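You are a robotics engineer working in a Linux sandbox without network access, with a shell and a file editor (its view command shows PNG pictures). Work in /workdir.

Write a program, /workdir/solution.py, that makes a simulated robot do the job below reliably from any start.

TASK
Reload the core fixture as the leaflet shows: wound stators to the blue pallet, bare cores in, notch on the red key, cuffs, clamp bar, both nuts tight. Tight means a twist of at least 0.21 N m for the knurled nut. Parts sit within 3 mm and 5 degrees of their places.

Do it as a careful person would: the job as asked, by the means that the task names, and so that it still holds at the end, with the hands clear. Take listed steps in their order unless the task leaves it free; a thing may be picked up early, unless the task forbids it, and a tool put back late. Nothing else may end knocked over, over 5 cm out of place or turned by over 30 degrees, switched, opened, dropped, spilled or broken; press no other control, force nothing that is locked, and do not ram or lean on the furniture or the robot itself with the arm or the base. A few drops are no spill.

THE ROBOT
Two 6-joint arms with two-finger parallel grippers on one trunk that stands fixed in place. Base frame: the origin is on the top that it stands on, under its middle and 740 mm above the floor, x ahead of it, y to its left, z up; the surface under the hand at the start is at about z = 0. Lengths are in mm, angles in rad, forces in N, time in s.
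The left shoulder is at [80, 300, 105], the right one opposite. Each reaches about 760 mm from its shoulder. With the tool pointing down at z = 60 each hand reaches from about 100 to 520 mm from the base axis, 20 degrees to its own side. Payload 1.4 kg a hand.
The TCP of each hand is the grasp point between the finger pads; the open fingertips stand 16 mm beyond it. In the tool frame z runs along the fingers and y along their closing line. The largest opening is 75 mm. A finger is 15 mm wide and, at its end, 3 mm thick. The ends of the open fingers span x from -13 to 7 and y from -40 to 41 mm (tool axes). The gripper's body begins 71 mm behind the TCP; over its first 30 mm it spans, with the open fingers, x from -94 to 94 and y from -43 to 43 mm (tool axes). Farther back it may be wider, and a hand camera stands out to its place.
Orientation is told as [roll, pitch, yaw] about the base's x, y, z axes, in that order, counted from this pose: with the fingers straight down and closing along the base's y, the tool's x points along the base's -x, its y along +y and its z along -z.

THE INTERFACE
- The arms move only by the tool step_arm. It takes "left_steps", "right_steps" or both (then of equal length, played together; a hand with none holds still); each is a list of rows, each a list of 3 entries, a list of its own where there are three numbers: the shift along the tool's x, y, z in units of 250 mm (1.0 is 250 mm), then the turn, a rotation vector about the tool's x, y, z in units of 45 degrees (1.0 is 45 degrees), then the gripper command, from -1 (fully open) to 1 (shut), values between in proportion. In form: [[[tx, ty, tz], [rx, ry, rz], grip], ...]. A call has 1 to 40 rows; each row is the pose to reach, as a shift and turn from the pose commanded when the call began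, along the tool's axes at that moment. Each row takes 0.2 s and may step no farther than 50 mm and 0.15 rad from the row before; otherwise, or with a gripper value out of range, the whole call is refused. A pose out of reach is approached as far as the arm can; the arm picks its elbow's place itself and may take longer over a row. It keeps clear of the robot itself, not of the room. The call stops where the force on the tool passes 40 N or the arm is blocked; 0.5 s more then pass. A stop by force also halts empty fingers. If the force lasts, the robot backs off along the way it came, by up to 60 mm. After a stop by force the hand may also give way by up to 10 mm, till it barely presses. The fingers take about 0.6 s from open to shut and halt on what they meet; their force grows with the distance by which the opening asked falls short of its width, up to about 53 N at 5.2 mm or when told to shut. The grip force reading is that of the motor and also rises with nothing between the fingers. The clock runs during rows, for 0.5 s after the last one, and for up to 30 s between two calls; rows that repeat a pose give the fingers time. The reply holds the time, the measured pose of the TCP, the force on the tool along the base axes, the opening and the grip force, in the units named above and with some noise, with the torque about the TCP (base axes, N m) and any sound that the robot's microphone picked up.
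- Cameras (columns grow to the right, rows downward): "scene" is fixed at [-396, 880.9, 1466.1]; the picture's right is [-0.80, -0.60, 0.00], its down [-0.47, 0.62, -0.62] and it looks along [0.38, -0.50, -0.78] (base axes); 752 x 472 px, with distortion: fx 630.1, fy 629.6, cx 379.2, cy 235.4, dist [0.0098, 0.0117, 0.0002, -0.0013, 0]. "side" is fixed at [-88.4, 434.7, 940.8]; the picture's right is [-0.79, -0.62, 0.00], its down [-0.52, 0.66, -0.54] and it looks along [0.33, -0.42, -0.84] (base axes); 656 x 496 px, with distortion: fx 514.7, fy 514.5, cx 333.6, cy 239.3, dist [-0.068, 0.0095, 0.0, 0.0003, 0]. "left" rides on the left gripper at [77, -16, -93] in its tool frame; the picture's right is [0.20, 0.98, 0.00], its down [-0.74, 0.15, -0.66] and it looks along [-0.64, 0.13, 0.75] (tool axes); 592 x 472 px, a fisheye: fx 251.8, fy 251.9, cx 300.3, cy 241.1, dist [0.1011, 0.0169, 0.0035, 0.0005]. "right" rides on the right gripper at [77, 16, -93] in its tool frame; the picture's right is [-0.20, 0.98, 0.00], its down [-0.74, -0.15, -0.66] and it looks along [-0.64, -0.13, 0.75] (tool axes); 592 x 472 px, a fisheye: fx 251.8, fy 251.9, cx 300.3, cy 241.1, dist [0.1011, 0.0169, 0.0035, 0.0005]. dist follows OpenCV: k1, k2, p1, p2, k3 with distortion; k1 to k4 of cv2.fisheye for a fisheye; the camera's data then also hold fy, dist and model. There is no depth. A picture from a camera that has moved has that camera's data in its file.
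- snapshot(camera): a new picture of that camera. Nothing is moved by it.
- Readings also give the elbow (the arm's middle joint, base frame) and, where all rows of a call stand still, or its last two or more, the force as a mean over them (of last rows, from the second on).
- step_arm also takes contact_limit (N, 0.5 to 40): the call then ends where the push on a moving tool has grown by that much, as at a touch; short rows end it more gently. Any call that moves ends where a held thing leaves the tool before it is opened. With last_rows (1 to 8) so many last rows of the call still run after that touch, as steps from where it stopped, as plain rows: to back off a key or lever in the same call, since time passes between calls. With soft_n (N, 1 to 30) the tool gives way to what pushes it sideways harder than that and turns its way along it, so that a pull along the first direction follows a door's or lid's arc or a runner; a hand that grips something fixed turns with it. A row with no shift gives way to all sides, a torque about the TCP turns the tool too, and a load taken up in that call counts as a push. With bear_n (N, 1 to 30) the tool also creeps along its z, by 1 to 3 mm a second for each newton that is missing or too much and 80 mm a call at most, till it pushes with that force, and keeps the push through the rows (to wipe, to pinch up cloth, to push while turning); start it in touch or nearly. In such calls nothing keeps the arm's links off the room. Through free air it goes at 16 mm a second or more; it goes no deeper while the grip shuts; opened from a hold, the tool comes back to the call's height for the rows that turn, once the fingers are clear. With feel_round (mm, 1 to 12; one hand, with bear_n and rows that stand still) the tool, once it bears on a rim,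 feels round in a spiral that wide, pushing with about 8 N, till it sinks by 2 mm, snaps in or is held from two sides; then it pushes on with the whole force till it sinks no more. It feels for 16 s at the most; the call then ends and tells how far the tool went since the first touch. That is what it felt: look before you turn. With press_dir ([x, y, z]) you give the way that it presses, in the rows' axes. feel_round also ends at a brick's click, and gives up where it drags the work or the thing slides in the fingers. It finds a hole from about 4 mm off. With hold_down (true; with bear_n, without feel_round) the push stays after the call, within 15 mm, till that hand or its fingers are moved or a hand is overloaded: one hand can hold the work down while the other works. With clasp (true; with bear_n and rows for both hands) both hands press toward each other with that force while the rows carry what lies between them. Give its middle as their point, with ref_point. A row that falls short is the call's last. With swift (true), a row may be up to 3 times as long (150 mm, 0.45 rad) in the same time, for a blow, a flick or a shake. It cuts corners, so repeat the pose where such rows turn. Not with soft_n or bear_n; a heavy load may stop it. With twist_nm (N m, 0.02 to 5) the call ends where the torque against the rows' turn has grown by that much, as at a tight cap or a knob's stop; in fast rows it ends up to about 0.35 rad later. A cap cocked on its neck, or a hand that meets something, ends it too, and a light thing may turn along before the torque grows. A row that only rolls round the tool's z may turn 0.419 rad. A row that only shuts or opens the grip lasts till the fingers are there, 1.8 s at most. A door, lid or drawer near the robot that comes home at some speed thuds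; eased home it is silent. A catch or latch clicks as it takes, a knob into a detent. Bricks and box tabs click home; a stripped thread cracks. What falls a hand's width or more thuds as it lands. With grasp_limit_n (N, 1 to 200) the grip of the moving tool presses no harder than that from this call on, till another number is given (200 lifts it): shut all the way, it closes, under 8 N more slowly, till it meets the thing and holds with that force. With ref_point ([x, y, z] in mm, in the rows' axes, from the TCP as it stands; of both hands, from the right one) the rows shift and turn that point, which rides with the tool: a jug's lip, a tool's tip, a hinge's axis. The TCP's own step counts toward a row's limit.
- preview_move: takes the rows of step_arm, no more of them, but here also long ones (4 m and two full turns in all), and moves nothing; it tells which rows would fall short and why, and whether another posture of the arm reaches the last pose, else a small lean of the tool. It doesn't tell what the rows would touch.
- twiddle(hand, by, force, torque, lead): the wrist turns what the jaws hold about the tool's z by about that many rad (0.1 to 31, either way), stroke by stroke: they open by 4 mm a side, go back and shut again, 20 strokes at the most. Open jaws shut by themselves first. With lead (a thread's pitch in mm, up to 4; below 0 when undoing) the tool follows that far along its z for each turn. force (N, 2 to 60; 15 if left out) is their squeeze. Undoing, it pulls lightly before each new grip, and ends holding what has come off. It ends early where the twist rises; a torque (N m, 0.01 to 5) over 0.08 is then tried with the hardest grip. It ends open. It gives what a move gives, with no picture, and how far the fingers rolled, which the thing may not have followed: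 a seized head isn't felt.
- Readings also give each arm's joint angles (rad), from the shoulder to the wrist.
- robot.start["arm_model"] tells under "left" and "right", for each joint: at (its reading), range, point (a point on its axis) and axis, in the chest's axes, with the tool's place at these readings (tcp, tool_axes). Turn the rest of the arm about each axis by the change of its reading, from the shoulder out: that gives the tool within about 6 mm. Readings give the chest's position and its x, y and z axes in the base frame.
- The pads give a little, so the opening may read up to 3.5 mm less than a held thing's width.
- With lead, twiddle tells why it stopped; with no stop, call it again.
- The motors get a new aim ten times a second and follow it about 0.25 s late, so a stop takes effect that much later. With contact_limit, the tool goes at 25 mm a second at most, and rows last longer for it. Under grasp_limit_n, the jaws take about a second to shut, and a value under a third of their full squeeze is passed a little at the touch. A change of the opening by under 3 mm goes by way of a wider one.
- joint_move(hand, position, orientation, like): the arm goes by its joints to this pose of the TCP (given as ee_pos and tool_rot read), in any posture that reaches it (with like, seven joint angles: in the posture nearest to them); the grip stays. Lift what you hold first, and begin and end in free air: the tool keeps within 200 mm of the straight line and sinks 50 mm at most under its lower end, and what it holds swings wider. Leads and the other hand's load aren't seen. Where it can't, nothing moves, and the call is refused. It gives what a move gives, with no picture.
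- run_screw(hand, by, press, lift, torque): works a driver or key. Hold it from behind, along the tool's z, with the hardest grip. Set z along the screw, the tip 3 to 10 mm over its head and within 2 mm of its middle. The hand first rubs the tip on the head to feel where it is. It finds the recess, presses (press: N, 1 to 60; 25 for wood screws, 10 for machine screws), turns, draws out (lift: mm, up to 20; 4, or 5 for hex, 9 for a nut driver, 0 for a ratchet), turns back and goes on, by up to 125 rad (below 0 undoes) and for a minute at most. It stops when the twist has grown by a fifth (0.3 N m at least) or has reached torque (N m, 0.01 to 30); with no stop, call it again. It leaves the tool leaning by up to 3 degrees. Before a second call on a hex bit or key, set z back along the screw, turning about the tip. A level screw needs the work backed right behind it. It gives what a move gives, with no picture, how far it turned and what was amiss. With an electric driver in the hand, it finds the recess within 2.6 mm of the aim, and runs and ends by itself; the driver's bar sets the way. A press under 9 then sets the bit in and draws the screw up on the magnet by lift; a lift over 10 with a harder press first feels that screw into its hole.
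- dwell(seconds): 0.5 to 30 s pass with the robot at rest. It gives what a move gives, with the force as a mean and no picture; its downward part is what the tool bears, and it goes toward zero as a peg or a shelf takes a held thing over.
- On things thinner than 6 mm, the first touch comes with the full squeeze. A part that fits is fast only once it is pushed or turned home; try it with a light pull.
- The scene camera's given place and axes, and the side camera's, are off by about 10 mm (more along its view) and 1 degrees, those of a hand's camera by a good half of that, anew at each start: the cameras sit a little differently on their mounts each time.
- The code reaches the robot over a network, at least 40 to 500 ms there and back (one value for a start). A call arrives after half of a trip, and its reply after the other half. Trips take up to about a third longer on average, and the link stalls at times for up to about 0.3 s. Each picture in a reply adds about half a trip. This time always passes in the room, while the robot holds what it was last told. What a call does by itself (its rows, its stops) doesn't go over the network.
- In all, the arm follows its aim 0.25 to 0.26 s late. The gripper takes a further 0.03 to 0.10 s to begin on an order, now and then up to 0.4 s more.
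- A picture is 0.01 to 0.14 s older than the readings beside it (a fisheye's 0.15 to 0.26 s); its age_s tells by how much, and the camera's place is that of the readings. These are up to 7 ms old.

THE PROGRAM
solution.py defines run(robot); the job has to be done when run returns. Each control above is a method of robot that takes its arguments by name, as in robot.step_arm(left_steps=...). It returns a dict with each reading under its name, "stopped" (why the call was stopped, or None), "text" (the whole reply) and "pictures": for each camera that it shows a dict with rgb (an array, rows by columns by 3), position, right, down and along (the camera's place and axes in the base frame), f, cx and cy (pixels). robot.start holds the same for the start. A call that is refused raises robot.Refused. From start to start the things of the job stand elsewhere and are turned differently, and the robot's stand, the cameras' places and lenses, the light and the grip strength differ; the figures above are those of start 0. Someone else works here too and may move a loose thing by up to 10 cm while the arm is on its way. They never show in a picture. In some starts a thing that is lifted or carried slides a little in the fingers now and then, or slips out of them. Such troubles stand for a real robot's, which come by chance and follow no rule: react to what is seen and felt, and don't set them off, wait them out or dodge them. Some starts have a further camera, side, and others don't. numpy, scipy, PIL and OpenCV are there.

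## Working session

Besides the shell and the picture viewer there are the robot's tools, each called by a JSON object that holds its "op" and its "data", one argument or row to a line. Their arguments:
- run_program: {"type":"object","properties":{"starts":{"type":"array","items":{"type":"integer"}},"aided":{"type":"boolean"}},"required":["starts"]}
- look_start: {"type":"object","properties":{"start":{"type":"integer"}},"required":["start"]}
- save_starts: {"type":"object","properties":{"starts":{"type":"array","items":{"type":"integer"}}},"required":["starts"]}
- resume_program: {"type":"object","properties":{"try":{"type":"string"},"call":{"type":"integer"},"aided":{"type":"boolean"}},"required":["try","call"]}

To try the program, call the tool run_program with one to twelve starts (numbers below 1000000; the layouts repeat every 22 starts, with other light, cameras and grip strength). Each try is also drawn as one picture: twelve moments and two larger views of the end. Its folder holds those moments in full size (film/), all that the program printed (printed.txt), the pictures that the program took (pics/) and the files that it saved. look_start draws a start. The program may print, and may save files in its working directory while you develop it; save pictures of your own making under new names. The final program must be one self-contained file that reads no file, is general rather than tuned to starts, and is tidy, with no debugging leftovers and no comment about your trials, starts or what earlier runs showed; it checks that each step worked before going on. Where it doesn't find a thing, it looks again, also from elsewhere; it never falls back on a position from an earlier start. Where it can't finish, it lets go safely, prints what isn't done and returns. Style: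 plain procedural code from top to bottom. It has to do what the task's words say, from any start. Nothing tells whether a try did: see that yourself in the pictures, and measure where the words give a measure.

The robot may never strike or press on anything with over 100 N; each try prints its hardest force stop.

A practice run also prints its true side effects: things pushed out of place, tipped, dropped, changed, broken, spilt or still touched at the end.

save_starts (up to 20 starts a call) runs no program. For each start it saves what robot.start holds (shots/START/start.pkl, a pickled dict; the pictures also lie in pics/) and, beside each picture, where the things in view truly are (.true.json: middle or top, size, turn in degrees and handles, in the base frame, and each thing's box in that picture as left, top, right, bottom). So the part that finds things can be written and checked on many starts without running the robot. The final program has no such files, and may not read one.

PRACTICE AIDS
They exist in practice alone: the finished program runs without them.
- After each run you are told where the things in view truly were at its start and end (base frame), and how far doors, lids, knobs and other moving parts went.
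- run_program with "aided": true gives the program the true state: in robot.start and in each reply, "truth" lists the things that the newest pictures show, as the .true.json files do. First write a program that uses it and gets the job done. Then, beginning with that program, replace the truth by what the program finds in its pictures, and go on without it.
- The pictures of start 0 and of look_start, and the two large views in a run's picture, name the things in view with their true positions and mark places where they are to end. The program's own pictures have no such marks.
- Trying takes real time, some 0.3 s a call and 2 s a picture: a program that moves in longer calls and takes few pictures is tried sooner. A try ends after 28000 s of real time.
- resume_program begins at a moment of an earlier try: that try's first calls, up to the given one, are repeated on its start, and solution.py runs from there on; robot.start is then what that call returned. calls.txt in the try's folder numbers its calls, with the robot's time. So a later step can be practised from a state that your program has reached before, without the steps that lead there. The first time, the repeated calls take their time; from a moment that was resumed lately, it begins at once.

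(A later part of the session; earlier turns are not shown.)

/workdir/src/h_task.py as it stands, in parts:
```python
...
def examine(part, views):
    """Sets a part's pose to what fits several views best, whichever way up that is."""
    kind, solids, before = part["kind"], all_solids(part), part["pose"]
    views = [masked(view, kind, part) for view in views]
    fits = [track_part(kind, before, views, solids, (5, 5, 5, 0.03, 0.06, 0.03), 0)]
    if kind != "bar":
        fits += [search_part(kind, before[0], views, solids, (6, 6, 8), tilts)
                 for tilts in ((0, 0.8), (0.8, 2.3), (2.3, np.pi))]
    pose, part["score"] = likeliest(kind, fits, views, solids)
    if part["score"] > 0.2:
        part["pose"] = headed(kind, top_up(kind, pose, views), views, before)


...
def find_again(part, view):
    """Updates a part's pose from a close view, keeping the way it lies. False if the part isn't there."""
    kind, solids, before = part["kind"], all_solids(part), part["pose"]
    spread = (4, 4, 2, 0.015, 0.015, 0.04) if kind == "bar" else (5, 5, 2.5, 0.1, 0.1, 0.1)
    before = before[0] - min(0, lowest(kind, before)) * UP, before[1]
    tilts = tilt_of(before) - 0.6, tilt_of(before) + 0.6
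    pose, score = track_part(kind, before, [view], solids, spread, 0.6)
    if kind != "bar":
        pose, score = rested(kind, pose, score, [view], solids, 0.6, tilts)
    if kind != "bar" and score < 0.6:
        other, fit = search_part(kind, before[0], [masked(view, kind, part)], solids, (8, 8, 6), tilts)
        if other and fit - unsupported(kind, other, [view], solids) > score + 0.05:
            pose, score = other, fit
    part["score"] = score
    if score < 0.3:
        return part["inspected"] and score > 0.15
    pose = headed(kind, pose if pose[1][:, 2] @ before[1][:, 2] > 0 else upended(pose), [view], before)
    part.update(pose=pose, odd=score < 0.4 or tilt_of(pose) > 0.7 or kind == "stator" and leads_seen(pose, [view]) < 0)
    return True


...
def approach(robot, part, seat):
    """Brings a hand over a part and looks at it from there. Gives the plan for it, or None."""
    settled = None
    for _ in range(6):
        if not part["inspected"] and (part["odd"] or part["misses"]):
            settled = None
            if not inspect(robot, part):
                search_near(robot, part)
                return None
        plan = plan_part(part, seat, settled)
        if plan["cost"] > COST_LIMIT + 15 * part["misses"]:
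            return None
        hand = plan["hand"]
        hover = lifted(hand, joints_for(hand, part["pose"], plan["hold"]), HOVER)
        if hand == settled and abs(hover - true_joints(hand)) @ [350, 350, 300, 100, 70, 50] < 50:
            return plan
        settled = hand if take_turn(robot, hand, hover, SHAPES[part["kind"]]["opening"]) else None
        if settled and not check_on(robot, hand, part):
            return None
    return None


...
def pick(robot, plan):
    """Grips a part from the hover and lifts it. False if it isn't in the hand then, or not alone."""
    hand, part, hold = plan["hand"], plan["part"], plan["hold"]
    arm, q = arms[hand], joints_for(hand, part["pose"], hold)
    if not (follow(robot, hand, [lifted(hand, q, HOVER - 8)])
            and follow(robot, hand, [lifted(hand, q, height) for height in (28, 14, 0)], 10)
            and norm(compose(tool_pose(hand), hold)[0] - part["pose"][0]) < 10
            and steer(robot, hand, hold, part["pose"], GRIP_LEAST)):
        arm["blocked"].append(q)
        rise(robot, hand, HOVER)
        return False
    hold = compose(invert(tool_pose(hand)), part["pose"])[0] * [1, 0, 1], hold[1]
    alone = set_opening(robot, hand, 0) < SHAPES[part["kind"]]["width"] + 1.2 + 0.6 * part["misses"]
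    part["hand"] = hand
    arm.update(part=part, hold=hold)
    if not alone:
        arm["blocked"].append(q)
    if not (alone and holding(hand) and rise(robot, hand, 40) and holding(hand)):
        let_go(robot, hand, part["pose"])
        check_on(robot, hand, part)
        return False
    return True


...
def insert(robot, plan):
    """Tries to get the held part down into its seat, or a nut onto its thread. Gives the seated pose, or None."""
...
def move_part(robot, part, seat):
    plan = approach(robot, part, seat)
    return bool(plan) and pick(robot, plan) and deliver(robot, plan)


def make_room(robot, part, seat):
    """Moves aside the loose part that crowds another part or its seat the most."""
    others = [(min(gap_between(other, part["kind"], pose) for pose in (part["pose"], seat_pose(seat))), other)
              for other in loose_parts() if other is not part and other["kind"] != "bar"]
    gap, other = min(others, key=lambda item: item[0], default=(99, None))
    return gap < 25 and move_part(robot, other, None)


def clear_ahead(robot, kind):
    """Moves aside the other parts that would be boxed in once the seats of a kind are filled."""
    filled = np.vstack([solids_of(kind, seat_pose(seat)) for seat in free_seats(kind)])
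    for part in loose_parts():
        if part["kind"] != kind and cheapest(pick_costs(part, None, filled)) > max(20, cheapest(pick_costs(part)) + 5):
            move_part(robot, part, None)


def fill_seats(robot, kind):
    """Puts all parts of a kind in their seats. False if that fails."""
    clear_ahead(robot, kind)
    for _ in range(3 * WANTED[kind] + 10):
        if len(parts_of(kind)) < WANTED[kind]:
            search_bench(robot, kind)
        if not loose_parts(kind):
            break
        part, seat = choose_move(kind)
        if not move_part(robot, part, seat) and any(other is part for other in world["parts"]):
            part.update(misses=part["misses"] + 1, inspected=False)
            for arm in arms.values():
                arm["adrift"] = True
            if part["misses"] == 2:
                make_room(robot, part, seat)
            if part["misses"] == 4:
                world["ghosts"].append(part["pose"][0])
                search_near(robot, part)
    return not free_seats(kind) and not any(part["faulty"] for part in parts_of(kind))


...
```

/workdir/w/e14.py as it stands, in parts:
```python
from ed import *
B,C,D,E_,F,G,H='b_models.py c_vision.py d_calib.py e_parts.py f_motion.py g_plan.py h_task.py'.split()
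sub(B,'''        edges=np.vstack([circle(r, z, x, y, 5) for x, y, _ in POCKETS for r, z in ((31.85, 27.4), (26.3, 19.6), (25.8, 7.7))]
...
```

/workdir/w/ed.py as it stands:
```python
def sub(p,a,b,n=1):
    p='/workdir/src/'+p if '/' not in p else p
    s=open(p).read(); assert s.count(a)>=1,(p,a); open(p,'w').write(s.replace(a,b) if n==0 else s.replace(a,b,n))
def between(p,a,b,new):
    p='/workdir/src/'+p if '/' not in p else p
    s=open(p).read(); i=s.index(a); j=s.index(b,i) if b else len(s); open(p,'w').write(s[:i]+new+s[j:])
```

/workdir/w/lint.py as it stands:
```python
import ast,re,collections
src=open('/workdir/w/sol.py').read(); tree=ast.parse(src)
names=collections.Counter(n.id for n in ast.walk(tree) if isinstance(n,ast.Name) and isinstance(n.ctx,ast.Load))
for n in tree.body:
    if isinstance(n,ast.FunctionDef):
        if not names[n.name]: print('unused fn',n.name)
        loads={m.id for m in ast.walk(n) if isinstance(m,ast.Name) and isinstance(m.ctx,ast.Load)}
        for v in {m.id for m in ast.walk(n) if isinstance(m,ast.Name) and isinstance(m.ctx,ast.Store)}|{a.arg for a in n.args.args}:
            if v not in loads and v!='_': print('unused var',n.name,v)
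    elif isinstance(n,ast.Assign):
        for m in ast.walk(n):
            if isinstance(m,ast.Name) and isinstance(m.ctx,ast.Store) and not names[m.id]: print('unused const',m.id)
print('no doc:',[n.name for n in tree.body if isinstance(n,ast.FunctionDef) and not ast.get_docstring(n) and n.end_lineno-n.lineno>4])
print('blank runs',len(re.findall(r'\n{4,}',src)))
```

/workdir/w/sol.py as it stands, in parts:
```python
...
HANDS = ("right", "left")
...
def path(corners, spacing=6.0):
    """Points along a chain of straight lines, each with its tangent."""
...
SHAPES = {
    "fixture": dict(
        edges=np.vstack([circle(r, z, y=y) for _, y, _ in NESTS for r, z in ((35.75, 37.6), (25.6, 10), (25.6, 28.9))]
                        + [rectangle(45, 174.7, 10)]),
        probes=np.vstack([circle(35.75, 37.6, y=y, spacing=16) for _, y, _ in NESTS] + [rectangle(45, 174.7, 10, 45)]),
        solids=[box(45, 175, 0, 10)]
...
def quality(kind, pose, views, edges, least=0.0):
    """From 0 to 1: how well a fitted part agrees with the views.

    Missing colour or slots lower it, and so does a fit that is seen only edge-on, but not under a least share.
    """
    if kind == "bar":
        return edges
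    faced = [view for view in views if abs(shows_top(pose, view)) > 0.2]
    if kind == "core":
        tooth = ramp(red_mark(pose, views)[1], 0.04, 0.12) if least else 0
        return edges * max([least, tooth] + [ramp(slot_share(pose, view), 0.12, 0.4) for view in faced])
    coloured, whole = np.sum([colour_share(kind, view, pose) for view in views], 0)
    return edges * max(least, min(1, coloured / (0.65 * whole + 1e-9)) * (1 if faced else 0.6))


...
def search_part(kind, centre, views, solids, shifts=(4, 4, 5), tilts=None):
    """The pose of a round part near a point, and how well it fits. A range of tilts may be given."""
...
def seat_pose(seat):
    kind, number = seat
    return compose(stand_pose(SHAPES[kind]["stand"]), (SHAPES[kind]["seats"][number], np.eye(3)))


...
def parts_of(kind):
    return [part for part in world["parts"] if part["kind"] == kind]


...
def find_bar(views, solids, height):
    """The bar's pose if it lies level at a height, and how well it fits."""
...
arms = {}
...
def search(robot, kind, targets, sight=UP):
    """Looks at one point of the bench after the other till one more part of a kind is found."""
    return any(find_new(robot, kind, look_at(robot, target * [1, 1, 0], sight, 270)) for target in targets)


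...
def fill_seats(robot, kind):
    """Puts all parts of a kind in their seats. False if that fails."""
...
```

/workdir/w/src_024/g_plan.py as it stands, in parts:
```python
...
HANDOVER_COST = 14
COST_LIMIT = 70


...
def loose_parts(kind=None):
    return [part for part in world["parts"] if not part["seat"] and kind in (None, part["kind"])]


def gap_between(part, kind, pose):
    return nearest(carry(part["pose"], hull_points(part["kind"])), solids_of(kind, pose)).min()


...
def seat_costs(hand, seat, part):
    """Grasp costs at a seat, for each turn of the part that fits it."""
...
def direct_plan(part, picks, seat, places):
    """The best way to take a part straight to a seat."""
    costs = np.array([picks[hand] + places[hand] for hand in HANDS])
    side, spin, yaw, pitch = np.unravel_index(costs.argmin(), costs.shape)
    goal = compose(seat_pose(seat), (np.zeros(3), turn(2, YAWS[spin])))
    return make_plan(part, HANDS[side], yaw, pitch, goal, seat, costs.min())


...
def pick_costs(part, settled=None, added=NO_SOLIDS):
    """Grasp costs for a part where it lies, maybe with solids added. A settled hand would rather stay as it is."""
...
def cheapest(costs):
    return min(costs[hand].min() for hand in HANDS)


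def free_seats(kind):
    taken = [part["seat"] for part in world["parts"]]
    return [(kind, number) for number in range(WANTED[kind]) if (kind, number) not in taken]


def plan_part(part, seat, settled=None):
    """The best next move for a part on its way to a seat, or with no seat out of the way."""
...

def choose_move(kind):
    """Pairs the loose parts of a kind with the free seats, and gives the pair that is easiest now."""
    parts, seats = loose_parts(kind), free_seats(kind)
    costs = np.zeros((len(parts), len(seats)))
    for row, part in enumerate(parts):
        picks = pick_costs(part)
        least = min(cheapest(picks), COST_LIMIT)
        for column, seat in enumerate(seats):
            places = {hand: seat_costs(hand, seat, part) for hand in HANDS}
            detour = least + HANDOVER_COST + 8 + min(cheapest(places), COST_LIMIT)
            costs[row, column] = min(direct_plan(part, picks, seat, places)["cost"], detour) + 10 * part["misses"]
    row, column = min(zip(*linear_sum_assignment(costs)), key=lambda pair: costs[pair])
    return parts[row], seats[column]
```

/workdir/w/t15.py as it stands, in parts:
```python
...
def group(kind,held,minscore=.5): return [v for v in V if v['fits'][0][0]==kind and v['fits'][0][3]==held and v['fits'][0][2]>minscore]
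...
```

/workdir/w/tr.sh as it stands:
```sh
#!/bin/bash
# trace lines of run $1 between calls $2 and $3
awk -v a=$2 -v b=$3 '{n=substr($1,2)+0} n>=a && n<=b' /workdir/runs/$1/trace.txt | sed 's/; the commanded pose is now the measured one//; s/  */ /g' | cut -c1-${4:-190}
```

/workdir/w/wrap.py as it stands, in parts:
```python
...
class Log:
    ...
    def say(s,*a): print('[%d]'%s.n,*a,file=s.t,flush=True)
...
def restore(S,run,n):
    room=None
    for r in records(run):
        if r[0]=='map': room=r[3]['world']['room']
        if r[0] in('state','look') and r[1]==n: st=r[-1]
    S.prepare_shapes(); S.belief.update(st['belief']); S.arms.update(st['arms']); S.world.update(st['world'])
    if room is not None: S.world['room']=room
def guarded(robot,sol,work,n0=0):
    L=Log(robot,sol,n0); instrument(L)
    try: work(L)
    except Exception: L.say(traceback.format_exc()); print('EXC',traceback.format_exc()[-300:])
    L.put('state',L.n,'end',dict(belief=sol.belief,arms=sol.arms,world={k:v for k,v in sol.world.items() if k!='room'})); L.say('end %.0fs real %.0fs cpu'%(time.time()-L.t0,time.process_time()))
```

```bash
cd /workdir/w; ./tr.sh 029_start371 140 330 170 | grep -v leads
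```

```text
[141] examine 1 [ 253.1 -151.9 41.6] t151 y-40 s0.58 T[ 274 -149 46] y89 t151
[143] examine 2 [ 253.7 -152.9 45.6] t150 y-40 s0.64 T[ 274 -149 46] y89 t151
[145] examine 3 [ 253.7 -152.8 45.7] t150 y-40 s0.62 T[ 274 -149 46] y89 t151
[145] INSPECTED stator True
[145] plan stator [ 253.7 -152.8 45.7] t150 y-40 right c59 seat None th2.4 [ 200. -400. 27.9] t92 y-49
[147] find True s0.65 d [ 0.4 1.5 -0. ] r [ 0.3 -0.2 -0.2] t150 loc[317. 163. 3.] T[ 274 -149 46] y89 t151
[147] plan stator [ 254.1 -151.4 45.7] t150 y-40 right c55 seat None th2.5 [ 200. -400. 29.] t97 y-44
[149] find True s0.52 d [ 0.6 -0.1 -0.1] r [-1.2 -1.4 -0.1] t152 loc[367. 217. 2.] T[ 274 -149 46] y89 t151
[149] plan stator [ 254.7 -151.4 45.6] t152 y-40 right c52 seat None th2.4 [ 200. -400. 27.9] t92 y-49
[151] find True s0.60 d [-0. 0.1 -0.5] r [ 1.7 1.2 -0.2] t150 loc[293. 159. 1.] T[ 274 -149 46] y89 t151
[151] plan stator [ 254.7 -151.3 45.1] t150 y-40 right c55 seat None th2.5 [ 200. -400. 29.] t97 y-44
[153] find True s0.51 d [ 0.6 0.2 -0.1] r [-0.5 -3.4 -1.2] t153 loc[351. 209. 2.] T[ 274 -149 46] y89 t151
[153] plan stator [ 255.3 -151.1 45. ] t153 y-40 right c57 seat None th2.6 [ 200. -400. 29.7] t103 y-39
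[156] PICK FAILED
[156] MAKE_ROOM
[159] examine 1 [ 254. -152.6 45.8] t151 y-40 s0.62 T[ 274 -149 46] y89 t151
[161] examine 2 [ 253.8 -152.5 45.5] t151 y-40 s0.71 T[ 274 -149 46] y89 t151
[165] examine 3 [ 253.7 -152.6 45.7] t151 y-40 s0.69 T[ 274 -149 46] y89 t151
[165] INSPECTED stator True
[165] plan stator [ 253.7 -152.6 45.7] t151 y-40 right c67 seat None th2.2 [ 460. -310. 28.8] t86 y178
[168] find True s0.50 d [-0.4 1.1 0.4] r [ 0.7 0.1 -0.3] t150 loc[235. 108. 3.] T[ 274 -149 46] y89 t151
[168] plan stator [ 253.3 -151.5 46.2] t150 y-40 right c63 seat None th2.3 [ 460. -310. 28.4] t92 y-179
[170] find True s0.39 d [ 1.4 0.6 -0.3] r [-3.3 0.4 1.5] t153 loc[314. 183. 1.] T[ 274 -149 46] y89 t151
[170] plan stator [ 254.7 -150.9 45.9] t153 y-40 right c55 seat None th2.3 [ 460. -310. 27.9] t92 y-179
[172] find True s0.57 d [-0.6 -0.9 -0.4] r [ 2.1 0.8 -0.5] t150 loc[238. 124. 0.] T[ 274 -149 46] y89 t151
[172] plan stator [ 254.1 -151.9 45.4] t150 y-40 right c63 seat None th2.3 [ 460. -310. 28.4] t92 y-179
[174] find True s0.62 d [0.3 0.4 0.1] r [-0.1 -0.5 -0.1] t151 loc[316. 185. 2.] T[ 274 -149 46] y89 t151
[174] plan stator [ 254.5 -151.5 45.5] t151 y-40 right c64 seat None th2.3 [ 460. -310. 28.4] t92 y-179
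[176] STOPPED step_arm stopped in row 7 (right hand): the force on the tool passed its limit at 44 N (the readings are from after the stop)
[176] step_arm stops so far: 1, the hardest at 44 N | stopped in row 7 (right hand): the force on the tool passed its limit at 44 N (the readings are from after the stop)
[177] step_arm stops so far: 1, the hardest at 44 N
[177] PICK FAILED
[178] joint_move stops so far: 1, the hardest at 44 N
[179] step_arm stops so far: 1, the hardest at 44 N
[180] examine 1 [ 253.5 -152.5 44.8] t150 y-40 s0.63 T[ 274 -149 46] y89 t151
[181] step_arm stops so far: 1, the hardest at 44 N
[182] examine 2 [ 253.7 -152.7 45.5] t150 y-40 s0.66 T[ 274 -149 46] y89 t151
[183] step_arm stops so far: 1, the hardest at 44 N
[184] examine 3 [ 253.8 -152.6 45.7] t150 y-40 s0.65 T[ 274 -149 46] y89 t151
[184] INSPECTED stator True
[184] plan stator [ 253.8 -152.6 45.7] t150 y-40 left c71 seat None th2.3 [340. 210. 27.9] t92 y179
[185] step_arm stops so far: 1, the hardest at 44 N
[186] joint_move stops so far: 1, the hardest at 44 N
[187] step_arm stops so far: 1, the hardest at 44 N
[188] find True s0.65 d [ 0.4 -0.1 -0.8] r [ 0.6 -0.4 -0.4] t150 loc[98. 64. 3.] T[ 274 -149 46] y89 t151
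[188] plan stator [ 254.1 -152.7 44.9] t150 y-40 left c70 seat None th2.2 [340. 210. 27.9] t92 y-1
[189] step_arm stops so far: 1, the hardest at 44 N
[190] step_arm stops so far: 1, the hardest at 44 N
[191] step_arm stops so far: 1, the hardest at 44 N
[191] PICK FAILED
[191] SEARCH_NEAR
[192] joint_move stops so far: 1, the hardest at 44 N
[193] step_arm stops so far: 1, the hardest at 44 N
[194] joint_move stops so far: 1, the hardest at 44 N
[195] step_arm stops so far: 1, the hardest at 44 N
[196] discover stator ...
[196] discover stator [ 252.9 -151.8 42.3] t26 y-31 s0.42 T[ 274 -149 46] y89 t151
[197] step_arm stops so far: 1, the hardest at 44 N
[198] examine 1 [ 253.9 -152.7 45.1] t152 y-31 s0.66 T[ 274 -149 46] y89 t151
[199] step_arm stops so far: 1, the hardest at 44 N
[200] examine 2 [ 253.6 -152.8 45.8] t151 y-31 s0.67 T[ 274 -149 46] y89 t151
[201] step_arm stops so far: 1, the hardest at 44 N
[202] step_arm stops so far: 1, the hardest at 44 N
[203] examine 3 [ 253.5 -152.8 45.9] t151 y-31 s0.65 T[ 274 -149 46] y89 t151
[203] INSPECTED stator True
[203] plan stator [ 253.5 -152.8 45.9] t151 y-31 left c65 seat None th2.0 [ 100. -120. 28.4] t86 y103
[204] step_arm stops so far: 1, the hardest at 44 N
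[205] find True s0.35 d [ 0.1 -0.7 -0.6] r [ 0.1 -0.6 -0.3] t152 loc[100. 55. 2.] T[ 274 -149 46] y89 t151
[205] plan stator [ 253.6 -153.5 45.3] t152 y-31 left c55 seat None th2.0 [ 100. -120. 28.4] t86 y103
[206] step_arm stops so far: 1, the hardest at 44 N
[207] step_arm stops so far: 1, the hardest at 44 N
[208] step_arm stops so far: 1, the hardest at 44 N
[208] PICK FAILED
[209] joint_move stops so far: 1, the hardest at 44 N
[210] step_arm stops so far: 1, the hardest at 44 N
[211] joint_move stops so far: 1, the hardest at 44 N
[212] step_arm stops so far: 1, the hardest at 44 N
[213] examine 1 [ 253.6 -152.4 45.7] t151 y-31 s0.55 T[ 274 -149 46] y89 t151
[214] step_arm stops so far: 1, the hardest at 44 N
[215] examine 2 [ 253.5 -152.5 45.7] t151 y-31 s0.65 T[ 274 -149 46] y89 t151
[216] step_arm stops so far: 1, the hardest at 44 N
[217] step_arm stops so far: 1, the hardest at 44 N
[218] examine 3 [ 253.5 -152.6 45.9] t151 y-31 s0.61 T[ 274 -149 46] y89 t151
[218] INSPECTED stator True
[218] plan stator [ 253.5 -152.6 45.9] t151 y-31 right c76 seat None th2.8 [ 320. -360. 30.8] t109 y-71
[219] step_arm stops so far: 1, the hardest at 44 N
[220] step_arm stops so far: 1, the hardest at 44 N
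[221] find True s0.45 d [-2. 1.1 -0.3] r [-0.9 -0.5 0.2] t152 loc[532. 295. 0.] T[ 274 -149 46] y89 t151
[221] plan stator [ 251.5 -151.5 45.7] t152 y-31 right c65 seat None th2.6 [ 320. -360. 29.4] t97 y-64
[222] step_arm stops so far: 1, the hardest at 44 N
[223] find True s0.46 d [ 0.5 -0.3 -1.2] r [-2.1 0. 0.8] t153 loc[381. 205. 0.] T[ 274 -149 46] y89 t151
[223] plan stator [ 252. -151.8 44.4] t153 y-31 right c64 seat None th2.1 [ 250. -350. 28.4] t86 y-135
[224] step_arm stops so far: 1, the hardest at 44 N
[225] find True s0.61 d [2.3 0.1 1.1] r [ 3.1 0.1 -1.1] t151 loc[139. 74. 1.] T[ 274 -149 46] y89 t151
[225] plan stator [ 254.3 -151.7 45.5] t151 y-31 right c79 seat None th2.0 [ 250. -350. 28.4] t86 y-141
[226] step_arm stops so far: 1, the hardest at 44 N
[227] find True s0.28 d [0. 0. 0.] r [0. 0. 0.] t151 loc[118. 58. 0.] T[ 274 -149 46] y89 t151
[227] plan stator [ 254.3 -151.7 45.5] t151 y-31 right c77 seat None th2.0 [ 250. -350. 28.4] t86 y-141
[228] step_arm stops so far: 1, the hardest at 44 N
[229] step_arm stops so far: 1, the hardest at 44 N
[230] step_arm stops so far: 1, the hardest at 44 N
[230] PICK FAILED
[230] MAKE_ROOM
[231] joint_move stops so far: 1, the hardest at 44 N
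[232] step_arm stops so far: 1, the hardest at 44 N
[233] examine 1 [ 253.2 -152.4 44.1] t150 y-30 s0.64 T[ 274 -149 46] y90 t152
[234] step_arm stops so far: 1, the hardest at 44 N
[235] examine 2 [ 253.5 -152.8 45.2] t150 y-30 s0.68 T[ 274 -149 46] y90 t152
[236] step_arm stops so far: 1, the hardest at 44 N
[237] joint_move stops so far: 1, the hardest at 44 N
[238] step_arm stops so far: 1, the hardest at 44 N
[239] examine 3 [ 253.4 -152.8 45.3] t150 y-30 s0.67 T[ 274 -149 46] y90 t152
[239] INSPECTED stator True
[239] plan stator [ 253.4 -152.8 45.3] t150 y-30 right c78 seat None th2.0 [ 250. -350. 28.8] t86 y-132
[240] step_arm stops so far: 1, the hardest at 44 N
[241] step_arm stops so far: 1, the hardest at 44 N
[242] find True s0.56 d [-0.4 1.4 -0.1] r [ 0.2 0.1 -0. ] t150 loc[174. 72. 2.] T[ 274 -149 46] y90 t152
[242] plan stator [ 253. -151.4 45.2] t150 y-30 right c71 seat None th2.0 [ 250. -350. 28.8] t86 y-132
[243] step_arm stops so far: 1, the hardest at 44 N
[244] step_arm stops so far: 1, the hardest at 44 N
[245] step_arm stops so far: 1, the hardest at 44 N
[245] PICK FAILED
[246] joint_move stops so far: 1, the hardest at 44 N
[247] step_arm stops so far: 1, the hardest at 44 N
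[248] examine 1 [ 253.3 -152.5 44.7] t150 y-30 s0.66 T[ 274 -149 46] y90 t152
[249] step_arm stops so far: 1, the hardest at 44 N
[250] examine 2 [ 253.4 -152.6 45.2] t150 y-30 s0.71 T[ 274 -149 46] y90 t152
[251] step_arm stops so far: 1, the hardest at 44 N
[252] joint_move stops so far: 1, the hardest at 44 N
[253] step_arm stops so far: 1, the hardest at 44 N
[254] examine 3 [ 253.4 -152.7 45.3] t150 y-30 s0.67 T[ 274 -149 46] y90 t152
[254] INSPECTED stator True
[254] plan stator [ 253.4 -152.7 45.3] t150 y-30 right c80 seat None th2.2 [ 200. -400. 28.8] t86 y103
[255] step_arm stops so far: 1, the hardest at 44 N
[256] step_arm stops so far: 1, the hardest at 44 N
[257] find True s0.52 d [ 2. 3.8 -0.8] r [ 2. -5.8 -3.4] t152 loc[367. 189. 5.] T[ 275 -149 46] y91 t153
[257] plan stator [ 255.3 -148.9 44.5] t152 y-31 left c68 seat None th2.3 [340. 210. 28.4] t92 y179
[258] step_arm stops so far: 1, the hardest at 44 N
[259] step_arm stops so far: 1, the hardest at 44 N
[260] find True s0.71 d [-1.1 -3.5 1.5] r [-1.8 4.9 2.5] t151 loc[118. 59. 0.] T[ 274 -149 46] y90 t152
[260] plan stator [ 254.2 -152.4 46.1] t151 y-31 right c77 seat None th2.8 [ 320. -360. 30.8] t109 y-71
[261] step_arm stops so far: 1, the hardest at 44 N
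[262] step_arm stops so far: 1, the hardest at 44 N
[263] find True s0.48 d [-2.6 0.8 -0.3] r [-0.8 0.4 0.5] t151 loc[537. 294. 1.] T[ 274 -149 46] y90 t152
[263] plan stator [ 251.6 -151.6 45.7] t151 y-31 right c72 seat None th2.6 [ 320. -360. 29.4] t97 y-64
[264] step_arm stops so far: 1, the hardest at 44 N
[265] find True s0.48 d [ 0.9 -0.5 -0.5] r [-2.4 0.8 1.3] t152 loc[379. 212. 1.] T[ 274 -149 46] y90 t152
[265] plan stator [ 252.6 -152.1 45.2] t152 y-31 right c63 seat None th2.3 [ 460. -310. 28.4] t92 y-177
[266] step_arm stops so far: 1, the hardest at 44 N
[267] find True s0.66 d [1.7 0.2 0.4] r [ 2.5 -1. -1.3] t151 loc[203. 111. 1.] T[ 274 -149 46] y90 t152
[267] plan stator [ 254.3 -151.9 45.6] t151 y-31 right c68 seat None th2.1 [ 250. -350. 28.4] t86 y-135
[268] step_arm stops so far: 1, the hardest at 44 N
[269] find True s0.60 d [-0.1 -0. 0. ] r [ 0.5 -0.8 -0.5] t151 loc[132. 72. 1.] T[ 274 -149 46] y90 t152
[269] SEARCH_NEAR
[270] joint_move stops so far: 1, the hardest at 44 N
[271] step_arm stops so far: 1, the hardest at 44 N
[272] discover stator ...
[273] step_arm stops so far: 1, the hardest at 44 N
[274] discover stator ...
[274] discover stator [ 258.6 -166.8 26.5] t11 y-122 s0.44 T[ 274 -149 46] y90 t152
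[275] step_arm stops so far: 1, the hardest at 44 N
[276] examine 1 [ 258.1 -155.2 27.4] t174 y-123 s0.30 T[ 274 -149 46] y90 t152
[277] step_arm stops so far: 1, the hardest at 44 N
[278] examine 2 [ 257.1 -155.7 47.5] t166 y-123 s0.52 T[ 274 -149 46] y90 t152
[279] step_arm stops so far: 1, the hardest at 44 N
[280] examine 3 [ 252.8 -152.2 46.6] t150 y-124 s0.63 T[ 274 -149 46] y90 t152
[280] INSPECTED stator True
[280] plan stator [ 252.8 -152.2 46.6] t150 y-124 right c74 seat None th2.1 [ 250. -350. 28.4] t86 y-127
[281] joint_move stops so far: 1, the hardest at 44 N
[282] step_arm stops so far: 1, the hardest at 44 N
[283] examine 1 [ 252.6 -151.5 42.6] t155 y-124 s0.48 T[ 274 -149 46] y90 t152
[284] step_arm stops so far: 1, the hardest at 44 N
[285] examine 2 [ 249.3 -148.1 38.5] t147 y-123 s0.49 T[ 274 -149 46] y90 t152
[286] step_arm stops so far: 1, the hardest at 44 N
[287] joint_move stops so far: 1, the hardest at 44 N
[288] step_arm stops so far: 1, the hardest at 44 N
[289] examine 3 [ 251.7 -151.5 41.8] t152 y-122 s0.48 T[ 274 -149 46] y90 t152
[289] INSPECTED stator True
[289] plan stator [ 251.7 -151.5 41.8] t152 y-122 right c74 seat None th2.1 [ 250. -350. 28.4] t86 y-127
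[290] step_arm stops so far: 1, the hardest at 44 N
[291] step_arm stops so far: 1, the hardest at 44 N
[292] find True s0.56 d [3.5 0.5 2. ] r [ 4.5 -0.4 -2.1] t149 loc[140. 75. 2.] T[ 274 -149 46] y90 t152
[292] plan stator [ 255.2 -151. 43.8] t149 y-124 left c71 seat None th2.0 [ 100. -120. 28.4] t86 y-79
[293] step_arm stops so far: 1, the hardest at 44 N
[294] step_arm stops so far: 1, the hardest at 44 N
[295] find True s0.35 d [1.7 0.8 0.3] r [-0.9 -1.8 -0.4] t151 loc[169. 80. 2.] T[ 274 -149 46] y90 t152
[295] plan stator [ 256.9 -150.2 44.1] t151 y-124 right c70 seat None th2.3 [ 460. -310. 27.9] t92 y179
[296] step_arm stops so far: 1, the hardest at 44 N
[297] step_arm stops so far: 1, the hardest at 44 N
[298] step_arm stops so far: 1, the hardest at 44 N
[299] find True s0.66 d [-2.5 -1.8 1.4] r [0.2 0.6 0.1] t151 loc[178. 96. 1.] T[ 274 -149 46] y90 t152
[299] plan stator [ 254.5 -152. 45.5] t151 y-124 right c79 seat None th2.1 [ 250. -350. 28.4] t86 y-127
[300] step_arm stops so far: 1, the hardest at 44 N
[301] find True s0.58 d [-0.6 0.2 0.5] r [-0. -0.8 -0.3] t151 loc[132. 70. 2.] T[ 274 -149 46] y90 t152
[301] plan stator [ 253.9 -151.8 46. ] t151 y-124 right c73 seat None th2.1 [ 250. -350. 28.4] t86 y-127
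[302] step_arm stops so far: 1, the hardest at 44 N
[303] step_arm stops so far: 1, the hardest at 44 N
[304] step_arm stops so far: 1, the hardest at 44 N
[304] PICK FAILED
[304] MAKE_ROOM
[305] joint_move stops so far: 1, the hardest at 44 N
[306] step_arm stops so far: 1, the hardest at 44 N
[307] examine 1 [ 253.4 -152.4 44.6] t150 y-124 s0.68 T[ 274 -149 46] y90 t152
[308] step_arm stops so far: 1, the hardest at 44 N
[309] examine 2 [ 253.6 -152.6 45.2] t150 y-124 s0.69 T[ 274 -149 46] y90 t152
[310] step_arm stops so far: 1, the hardest at 44 N
[311] joint_move stops so far: 1, the hardest at 44 N
[312] step_arm stops so far: 1, the hardest at 44 N
[313] examine 3 [ 253.5 -152.7 45.3] t150 y-124 s0.66 T[ 274 -149 46] y90 t152
[313] INSPECTED stator True
[313] plan stator [ 253.5 -152.7 45.3] t150 y-124 right c81 seat None th2.2 [ 200. -400. 28.8] t86 y112
[314] step_arm stops so far: 1, the hardest at 44 N
[315] step_arm stops so far: 1, the hardest at 44 N
[316] find True s0.51 d [ 1.7 3.8 -0.8] r [ 3.5 -5.7 -3.5] t151 loc[372. 198. 5.] T[ 275 -149 46] y92 t153
[316] plan stator [ 255.2 -148.9 44.6] t151 y-127 left c69 seat None th2.3 [340. 210. 28.4] t92 y3
[317] step_arm stops so far: 1, the hardest at 44 N
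[318] step_arm stops so far: 1, the hardest at 44 N
[319] find True s0.72 d [-1.4 -3.4 1.1] r [-3.2 4.7 3.3] t151 loc[113. 52. 0.] T[ 274 -149 46] y91 t152
[319] plan stator [ 253.9 -152.3 45.7] t151 y-124 right c77 seat None th2.8 [ 320. -360. 30.8] t109 y149
[320] step_arm stops so far: 1, the hardest at 44 N
[321] step_arm stops so far: 1, the hardest at 44 N
[322] find True s0.48 d [-1.7 1. -0.4] r [-1.4 -0.2 0.4] t152 loc[549. 315. 1.] T[ 274 -149 46] y91 t152
[322] plan stator [ 252.2 -151.3 45.3] t152 y-124 right c67 seat None th2.6 [ 320. -360. 29.4] t97 y133
[323] step_arm stops so far: 1, the hardest at 44 N
[324] find True s0.54 d [ 0.5 -0.3 -1.6] r [0.4 1.3 0.4] t151 loc[386. 220. 1.] T[ 274 -149 46] y91 t152
[324] plan stator [ 252.7 -151.6 43.7] t151 y-123 left c75 seat None th2.0 [ 100. -120. 28.8] t86 y-170
[325] step_arm stops so far: 1, the hardest at 44 N
[326] step_arm stops so far: 1, the hardest at 44 N
[327] find True s0.19 d [0. 0. 0.] r [0. 0. 0.] t151 loc[68. 22. 0.] T[ 274 -149 46] y91 t152
[327] plan stator [ 252.7 -151.6 43.7] t151 y-123 left c70 seat None th2.0 [ 100. -120. 28.8] t86 y-170
[328] step_arm stops so far: 1, the hardest at 44 N
[329] step_arm stops so far: 1, the hardest at 44 N
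[330] step_arm stops so far: 1, the hardest at 44 N
[330] PICK FAILED
```

```bash
cd /workdir/w; sed -i 's#| sed .s/; the commanded#| grep -v "stops so far" &#' tr.sh; cat tr.sh | tail -1; cat ../runs/0{23,26,29}_*/trace.txt | grep -a "\] plan" | python3 -c "
import sys,re,collections
H=collections.defaultdict(list)
for l in sys.stdin:
    m=re.search(r'plan (\w+) .* c(-?\d+|inf) seat (None|\()',l)
    if m: H[m.group(1),m.group(3)=='None'].append(float(m.group(2)))
import numpy as np
for k,v in sorted(H.items()): print(k,len(v),np.percentile(v,[50,90,99,100]),sum(x>45 for x in v))
"; grep -aE "\] plan.* c(4[5-9]|[5-9][0-9]|[0-9]{3}|inf) " ../runs/0{23,26,29}_*/trace.txt | grep -v 371 | cut -c9-170 | head -30
```

```text
awk -v a=$2 -v b=$3 '{n=substr($1,2)+0} n>=a && n<=b' /workdir/runs/$1/trace.txt | grep -v "stops so far" | sed 's/; the commanded pose is now the measured one//; s/  */ /g' | cut -c1-${4:-190}
('bar', False) 82 [0.5 1.  5.  5. ] 0
('core', False) 321 [ 4.   9.  19.8 25. ] 0
('cuff', False) 303 [ 5.    7.   22.82 31.  ] 0
('cuff', True) 6 [25.5 31.  31.9 32. ] 0
('nut', False) 157 [ 2.    8.4  35.32 49.  ] 1
('nut', True) 36 [22.   33.5  39.65 40.  ] 0
('stator', False) 317 [ 3.    6.   18.68 26.  ] 0
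('stator', True) 68 [68.5  78.3  81.33 82.  ] 59
026_start345/trace.txt:[116] plan stator [126.6 159.4  27.9] t90 y29 left c46 seat None th1.7 [130.  490.   28.4] t86 y-148
029_start375/trace.txt:[338] plan nut [ 269.6 -275.6   10.5] t0 y46 right c49 seat ('nut', 1) th0.0 
```

```bash
cd /workdir/w; cp -r ../src ../w/src_024; cat > /tmp/e.py <<'EOF'
import sys; sys.path.insert(0,'/workdir/w')
from ed import *
between('g_plan.py','def choose_move(kind):',None,'''def choose_move(kind):
    """Pairs the loose parts of a kind with the free seats, and gives the pair that is easiest now.

    A part that lies on or among the free seats goes first, before others box it in.
    """
    parts, seats = loose_parts(kind), free_seats(kind)
    costs = np.zeros((len(parts), len(seats)))
    for row, part in enumerate(parts):
        picks = pick_costs(part)
        least = min(cheapest(picks), COST_LIMIT)
        for column, seat in enumerate(seats):
            places = {hand: seat_costs(hand, seat, part) for hand in HANDS}
            detour = least + HANDOVER_COST + 8 + min(cheapest(places), COST_LIMIT)
            costs[row, column] = min(direct_plan(part, picks, seat, places)["cost"], detour) + 10 * part["misses"]
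        costs[row] -= 200 * any(gap_between(part, kind, seat_pose(seat)) < 15 for seat in seats)
    row, column = min(zip(*linear_sum_assignment(costs)), key=lambda pair: costs[pair])
    return parts[row], seats[column]


''')
between('h_task.py','def make_room(','def clear_ahead(','''def make_room(robot, part, seat):
    """Moves aside what crowds a part or its seat the most: a loose part, or a seated one of its own kind."""
    kind = part["kind"]
    others = [(gap_between(other, kind, pose), other) for other in loose_parts() if other is not part
              for pose in (part["pose"], seat_pose(seat)) if other["kind"] != "bar"]
    if kind != "nut":
        others += [(gap_between(part, kind, other["pose"]) + 12, other) for other in parts_of(kind) if other["seat"]]
    gap, other = min(others, key=lambda item: item[0], default=(99, None))
    return gap < 25 and move_part(robot, other, None)


''')
sub('h_task.py','''        part, seat = choose_move(kind)
''','''        part, seat = choose_move(kind)
        if plan_part(part, seat)["cost"] > CROWDED and make_room(robot, part, seat):
            continue
''')
sub('g_plan.py','COST_LIMIT = 70\n','CROWDED = 45\nCOST_LIMIT = 70\n')
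sub('h_task.py','''    part["hand"] = hand
    arm.update(part=part''','''    part.update(hand=hand, seat=None)
    arm.update(part=part''')
sub('h_task.py','''    if score < 0.3:
        return part["inspected"] and score > 0.15''','''    if score < (0.7 if kind == "bar" and not part["inspected"] else 0.3):
        return part["inspected"] and score > 0.15''')
sub('h_task.py','''    if kind != "bar":
        fits += [search_part(kind, before[0], views, solids, (6, 6, 8), tilts)''','''    if kind == "bar":
        fits.append(find_bar(views, solids, 0))
    else:
        fits += [search_part(kind, before[0], views, solids, (6, 6, 8), tilts)''')
sub('h_task.py','''    settled = None
    for _ in range(6):''','''    settled = None
    for leeway in (50, 50, 50, 75, 110, 150):''')
sub('h_task.py','[350, 350, 300, 100, 70, 50] < 50:','[350, 350, 300, 100, 70, 50] < leeway:')
EOF
python /tmp/e.py; python build.py; python lint.py | tail -5; grep -n "def " wrap.py | head -5; grep -n "restore" -r *.py *.sh | head; sed -n 1,60p fake.py
```

```text
unused const _
unused const _
unused fn run
no doc: []
blank runs 0
6:    def __init__(s,robot,sol,n0=0):
8:    def put(s,*a): pickle.dump(a,s.f); s.f.flush()
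9:    def say(s,*a): print('[%d]'%s.n,*a,file=s.t,flush=True)
10:    def __getattr__(s,name):
11:        def call(**k):
ins.py:4:  wrap.restore(sol,'012_start0',N)
t58.py:3:run=sys.argv[1]; n=int(sys.argv[2]); wrap.restore(sol,run,n)
wrap.py:103:def restore(S,run,n):
from dev import *
import wrap, os
class Fake:
    class Refused(Exception): pass
    def __init__(s):
        s.p={h:(np.array([398.,295*SIDE[h],118]),TOOL_DOWN.copy()) for h in HANDS}; s.w={h:75. for h in HANDS}; s.start=s.r(); s.rows=0
    def r(s):
        d=dict(stopped=None,text='',pictures={},clock=0)
        for h in HANDS:
            q=chain_angles(h,s.p[h])-(friction(h,chain_angles(h,s.p[h]))*arms[h]['way']+sag(h,chain_angles(h,s.p[h])) if arms and belief else 0); p=chain(h,q)[0]
            d.update({h+'_ee_pos':p[0].tolist(),h+'_tool_rot':Rotation.from_matrix(p[1]@TOOL_DOWN).as_euler('xyz').tolist(),h+'_gripper_width':s.w[h],h+'_contact_force':[0,0,0],h+'_wrist_torque':[0,0,.6 if getattr(s,'shuts',0)>8 else .07],h+'_grasp_force':0})
        return d
    def step_arm(s,**k):
        for h in HANDS:
            R=k.get(h+'_steps')
            if not R: continue
            assert len(R)<=40; last=(np.zeros(3),np.eye(3)); s.rows+=len(R)
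            for t,r,g in R:
                n=(np.array(t)*250,from_vector(np.array(r)*np.pi/4)); assert norm(n[0]-last[0])<50 and norm(to_vector(n[1]@last[1].T))<.15 and abs(g)<=1; last=n
            s.shuts=getattr(s,'shuts',0)+(g==1 and s.w[h]>40) if 'plan' in s.L.__dict__ and s.L.plan['part']['kind']=='nut' and s.w[h]<50 else 0
            s.p[h]=compose(s.p[h],last); s.w[h]=max((1-g)*37.5,SHAPES[s.L.plan['part']['kind']]['width']-1.5 if 'plan' in s.L.__dict__ and g==1 else 0)
        return s.r()
    def joint_move(s,hand,position,orientation): s.p[hand]=(np.array(position),Rotation.from_euler('xyz',orientation).as_matrix()@TOOL_DOWN); return s.r()
    def twiddle(s,**k): return dict(s.r(),text='twist rose',stopped='twist')
    def snapshot(s,camera): return dict(stopped=None,text='',pictures={camera:PIC})
PIC=[d for d in pickle.load(open('/workdir/runs/007_start112/log.pkl','rb')) if d['kind']=='snap' and d['h']=='right'][2]['pictures']['right']
def fmap(views):
    b,w=pickle.load(open(f'/workdir/w/map{sys.argv[1]}.pkl','rb')); belief.update(b); world.update(w); [p.update(faulty=False,inspected=False,odd=p["kind"] in("bar","nut")) for p in world['parts']]; return True
def floc(view,*a,**k): aim_view(view); view['fit']=(0,0,0); return 0
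sol.fit_part=lambda kind,pose,*a,**k:(pose,.9); sol.headed=lambda k,p,*a:p; sol.rested=lambda k,p,s,*a:(p,s); sol.lead_marks=lambda *a:.3; sol.red_mark=lambda *a:(0,.3); sol.quality=lambda *a:.9; sol.search_part=lambda *a:(None,0); sol.map_bench=fmap; sol.localise=floc; sol.track_part=lambda kind,pose,*a,**k:(pose,.9)
_sn=sol.start_nut; sol.start_nut=lambda *a:_sn(*a) or True
os.makedirs('/tmp/fk',exist_ok=True); os.chdir('/tmp/fk')
if __name__=='__main__':
    F=Fake()
    def work(L): F.L=L; sol.run(L)
    wrap.guarded(F,sol,work); print(F.rows,'rows')
```

```bash
cd /workdir/w; python - <<'EOF'
from ed import *
sub('h_task.py','for leeway in (50, 50, 50, 75, 110, 150):','for leeway in (50, 50, 50, 65, 80, 95):')
EOF
python build.py; cat > slip.py <<'EOF'
"""dev: lets held parts go in mid-carry now and then, to exercise the recovery"""
import numpy as np, sol as S
class Slippy:
    def __init__(s,robot,rate,most=7):
        s.robot,s.start,s.Refused,s.rate,s.left=robot,robot.start,robot.Refused,rate,most; s.armed=False; s.L=None
        s.rng=np.random.default_rng(int(abs(sum(robot.start['left_ee_pos'])*1000+sum(robot.start['right_ee_pos'])*7919))); s.hit=0
        bring=S.bring
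        def b(robot,hand,*a):
            s.armed=s.left>0 and s.rng.random()<s.rate[S.arms[hand]['part']['kind']]*(.4 if s.hit else 1); s.hit=0
            try: return bring(robot,hand,*a)
            finally: s.armed=False
        S.bring=b
    def __getattr__(s,name): return getattr(s.robot,name)
    def step_arm(s,**k):
        (key,rows),=k.items()
        if not s.armed or len(rows)<9: return s.robot.step_arm(**k)
        s.armed=False; s.left-=1; s.hit=1; n=int(s.rng.integers(3,len(rows)-2)); hand=key.split('_')[0]; part=S.arms[hand]['part']
        wide=1-min(75,S.SHAPES[part['kind']]['width']+8)/37.5
        rows=rows[:n]+[r[:2]+[wide] for r in rows[n:n+3]]; rows+=[rows[-1]]*3
        s.robot.step_arm(**{key:rows}); s.L.n+=1
        r=s.robot.step_arm(**{key:[[[0,0,0],[0,0,0],1]]*4}); s.L.say('=====SLIP',part['kind'],'row',n)
        return dict(r,stopped='dev slip')
EOF
cat > slipsol.py <<'EOF'
import os, sys, shutil
os.environ['OPENBLAS_NUM_THREADS']='1'
sys.path.insert(0,'/workdir/w')
import sol, wrap, slip
def run(robot):
    shutil.copy('/workdir/w/sol.py','sol_used.txt')
    R=slip.Slippy(robot,dict(stator=.4,core=.4,cuff=.3,bar=.25,nut=.25),8)
    def work(L): R.L=L; L.cap=1100; sol.run(L)
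    wrap.guarded(R,sol,work)
EOF
cat > r371.py <<'EOF'
import os, sys, shutil
os.environ['OPENBLAS_NUM_THREADS']='1'
sys.path.insert(0,'/workdir/w')
import sol, wrap
N=139
def run(robot):
    wrap.restore(sol,'029_start371',N)
    wrap.guarded(robot,sol,lambda L:print(sol.fill_seats(L,'stator')),N)
EOF
python fake.py 131 | tail -2; tail -3 /tmp/fk/trace.txt; cp r371.py ../solution.py; sed -n 136,141p ../runs/029_start371/calls.txt
```

```text
The fixture is reloaded.
3548 rows
[349]  tighten True
[352] SEATED nut s0.90 [0. 0. 0.] [0. 0. 0.] loc[0 0 0] 
[353] end 74s real 106s cpu
136 363.1 s step_arm
137 364.8 s step_arm
138 367.0 s step_arm
139 367.2 s snapshot
140 370.2 s step_arm
141 370.5 s snapshot
```

{"op": "resume_program", "data": {
  "try": "029_start371",
  "call": 139,
  "aided": true
}}

```text
start 371: the program ran to its end; ended at 632 s after 81 calls; force stops 0; side effects: none; picture: runs/030_start371/film.png
truly, at the start (base frame, mm): small wound stator middle [310.0, 128.0, 30.0], turned 129.0 degrees; small bare core middle [98.0, 492.0, 13.0], turned 18.0 degrees; nylon cuff middle [144.0, 190.0, 9.0], turned 160.0 degrees; small wound stator middle [161.0, 94.0, 25.0], turned -78.0 degrees; small bare core middle [498.0, 435.0, 13.0], turned 26.0 degrees; nylon cuff middle [381.0, -87.0, 9.0], turned -92.0 degrees; small wound stator middle [446.0, -102.0, 25.0], turned -164.0 degrees; small bare core middle [177.0, 341.0, 13.0], turned 38.0 degrees; nylon cuff middle [342.0, 59.0, 9.0], turned -107.0 degrees; small wound stator middle [302.0, -46.0, 31.0], turned 138.0 degrees; small bare core middle [203.0, 572.0, 13.0], turned 92.0 degrees; nylon cuff middle [143.0, -8.0, 9.0], turned 58.0 degrees; clamp bar middle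 [454.0, 155.0, 16.0], turned -79.0 degrees; knurled nut middle [480.0, -219.0, 9.0], turned 14.0 degrees; knurled nut middle [376.0, -225.0, 9.0], turned 177.0 degrees; grey core tray middle [295.0, 390.0, 7.0], turned -91.0 degrees
truly, at the end (base frame, mm): small wound stator middle [241.0, -194.0, 35.0], turned -130.0 degrees; small bare core middle [98.0, 492.0, 13.0], turned 18.0 degrees; nylon cuff middle [144.0, 190.0, 9.0], turned 160.0 degrees; small wound stator middle [241.0, -116.0, 35.0], turned -153.0 degrees; small bare core middle [498.0, 435.0, 13.0], turned 26.0 degrees; nylon cuff middle [381.0, -87.0, 9.0], turned -92.0 degrees; small wound stator middle [319.0, -194.0, 35.0], turned 148.0 degrees; small bare core middle [177.0, 341.0, 13.0], turned 38.0 degrees; nylon cuff middle [342.0, 59.0, 9.0], turned -107.0 degrees; small wound stator middle [320.0, -116.0, 35.0], turned -37.0 degrees; small bare core middle [203.0, 572.0, 13.0], turned 92.0 degrees; nylon cuff middle [143.0, -8.0, 9.0], turned 58.0 degrees; clamp bar middle [454.0, 155.0, 16.0], turned -79.0 degrees; knurled nut middle [480.0, -219.0, 9.0], turned 14.0 degrees; knurled nut middle [376.0, -225.0, 9.0], turned 177.0 degrees; grey core tray middle [295.0, 390.0, 7.0], turned -91.0 degrees
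True
```

```bash
cd /workdir/w; ./tr.sh 030_start371 139 230 150 | grep -vE "leads|examine|hold s" | head -50; cmp ../solution.py r371.py && echo "solution.py is the dev resume file"
```

```text
[139] plan stator [ 257. -153. 38.6] t151 y-40 right c78 seat None th2.2 [ 460. -310. 28.4] t86 y175
[139] MAKE_ROOM
[139] plan stator [ 298.9 -119.6 34.2] t0 y-1 right c16 seat None th0.2 [ 460. -400. 24.] t0 y-120
[141] find True s0.67 d [3.7 1.2 5.6] r [-5.9 30.4 -1.7] t31 loc[523. 339. 2.] T[ 324 -115 41] y170 t28
[141] plan stator [ 302.6 -118.4 39.8] t31 y-5 right c11 seat None th0.3 [ 460. -400. 24.] t0 y60
[143] find True s0.63 d [4.4 1.9 3. ] r [-2.6 26. -0.7] t26 loc[456. 284. 2.] T[ 324 -115 41] y170 t28
[143] plan stator [ 303.3 -117.7 37.2] t26 y-2 right c11 seat None th0.2 [ 460. -400. 24.] t0 y70
[145] shut at [-0.8 -0.4 -1.5]
[146] width 55.7
[147] SET_DOWN
[153] find True s0.60 d [-1.7 1. 0.9] r [-0. 0. 0.] t0 loc[129. 45. 2.] T[ 482 -395 25] y-116 t0
[153] plan stator [ 257. -153. 38.6] t151 y-40 right c41 seat None th2.4 [ 320. -360. 28.4] t86 y-57
[162] INSPECTED stator True
[162] plan stator [ 255.9 -153.6 45.1] t150 y-40 left c33 seat None th2.0 [ 100. -120. 28.4] t86 y105
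[165] find True s0.71 d [ 0.2 -1.4 0.2] r [-5.6 -0.1 1.9] t155 loc[166. 83. 1.] T[ 277 -152 45] y50 t155
[165] plan stator [ 256.1 -155.1 45.3] t155 y-40 left c29 seat None th2.1 [ 100. -120. 27.9] t92 y99
[167] find True s0.69 d [-0.1 -0.4 -0.2] r [ 0.1 0.1 -0. ] t155 loc[167. 90. 6.] T[ 277 -152 45] y50 t155
[167] plan stator [ 256. -155.5 45.1] t155 y-40 left c29 seat None th2.1 [ 100. -120. 27.9] t92 y99
[169] shut at [-1. -1.2 0.1]
[170] width 55.6
[171] SET_DOWN
[177] find True s0.39 d [ 3.7 -3.9 0.2] r [-0.3 1.6 -0.2] t90 loc[298. 171. 0.] T[ 125 -123 28] y101 t90
[177] plan stator [ 458.3 -399. 24.9] t0 y70 right c1 seat ('stator', 1) th0.0 
[177] plan stator [ 458.3 -399. 24.9] t0 y70 right c1 seat ('stator', 1) th0.0 
[180] find True s0.41 d [ 0.4 -1.6 0.2] r [ 0. -0. 0.] t0 loc[84. 49. 1.] T[ 482 -395 25] y-116 t0
[180] plan stator [ 458.8 -400.6 25.1] t0 y70 right c-4 seat ('stator', 1) th0.0 
[187] shut at [ 0.5 -1.5 -3.1]
[188] width 55.5
[194] wobble True [-0.7 0.7 -0.1] r[0 0 0] F [-3.5 -1.8 -2.4] w55.5
[197] SEATED stator s0.54 [-0.1 1. 0.5] [-0. -0.4 -0. ] loc[420. 251. 1.] T[ 320 -116 35] y-37 t0
[197] plan stator [ 103.7 -123.9 28.2] t90 y100 right c11 seat ('stator', 3) th0.8 
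[204] INSPECTED stator True
[204] plan stator [ 104.2 -123.6 27.4] t90 y100 right c11 seat ('stator', 3) th0.8 
[207] find True s0.76 d [ 2. 1.5 -0.5] r [-0. 0.1 0.3] t90 loc[441. 215. 1.] T[ 125 -123 28] y101 t90
[207] plan stator [ 106.2 -122.2 26.9] t90 y100 right c6 seat ('stator', 3) th0.8 
[210] shut at [-0.8 -1. 0.3]
[211] width 55.7
[217] wobble True [ 0.4 1.5 -1.5] r[ 1 -1 0] F [-0.9 1.1 -3.4] w55.7
[220] SEATED stator s0.54 [ 0.4 1. -0.8] [ 1.5 -0.3 0. ] loc[591. 358. 8.] T[ 241 -116 35] y-153 t0
[220] end 317s real 69s cpu
solution.py is the dev resume file
```

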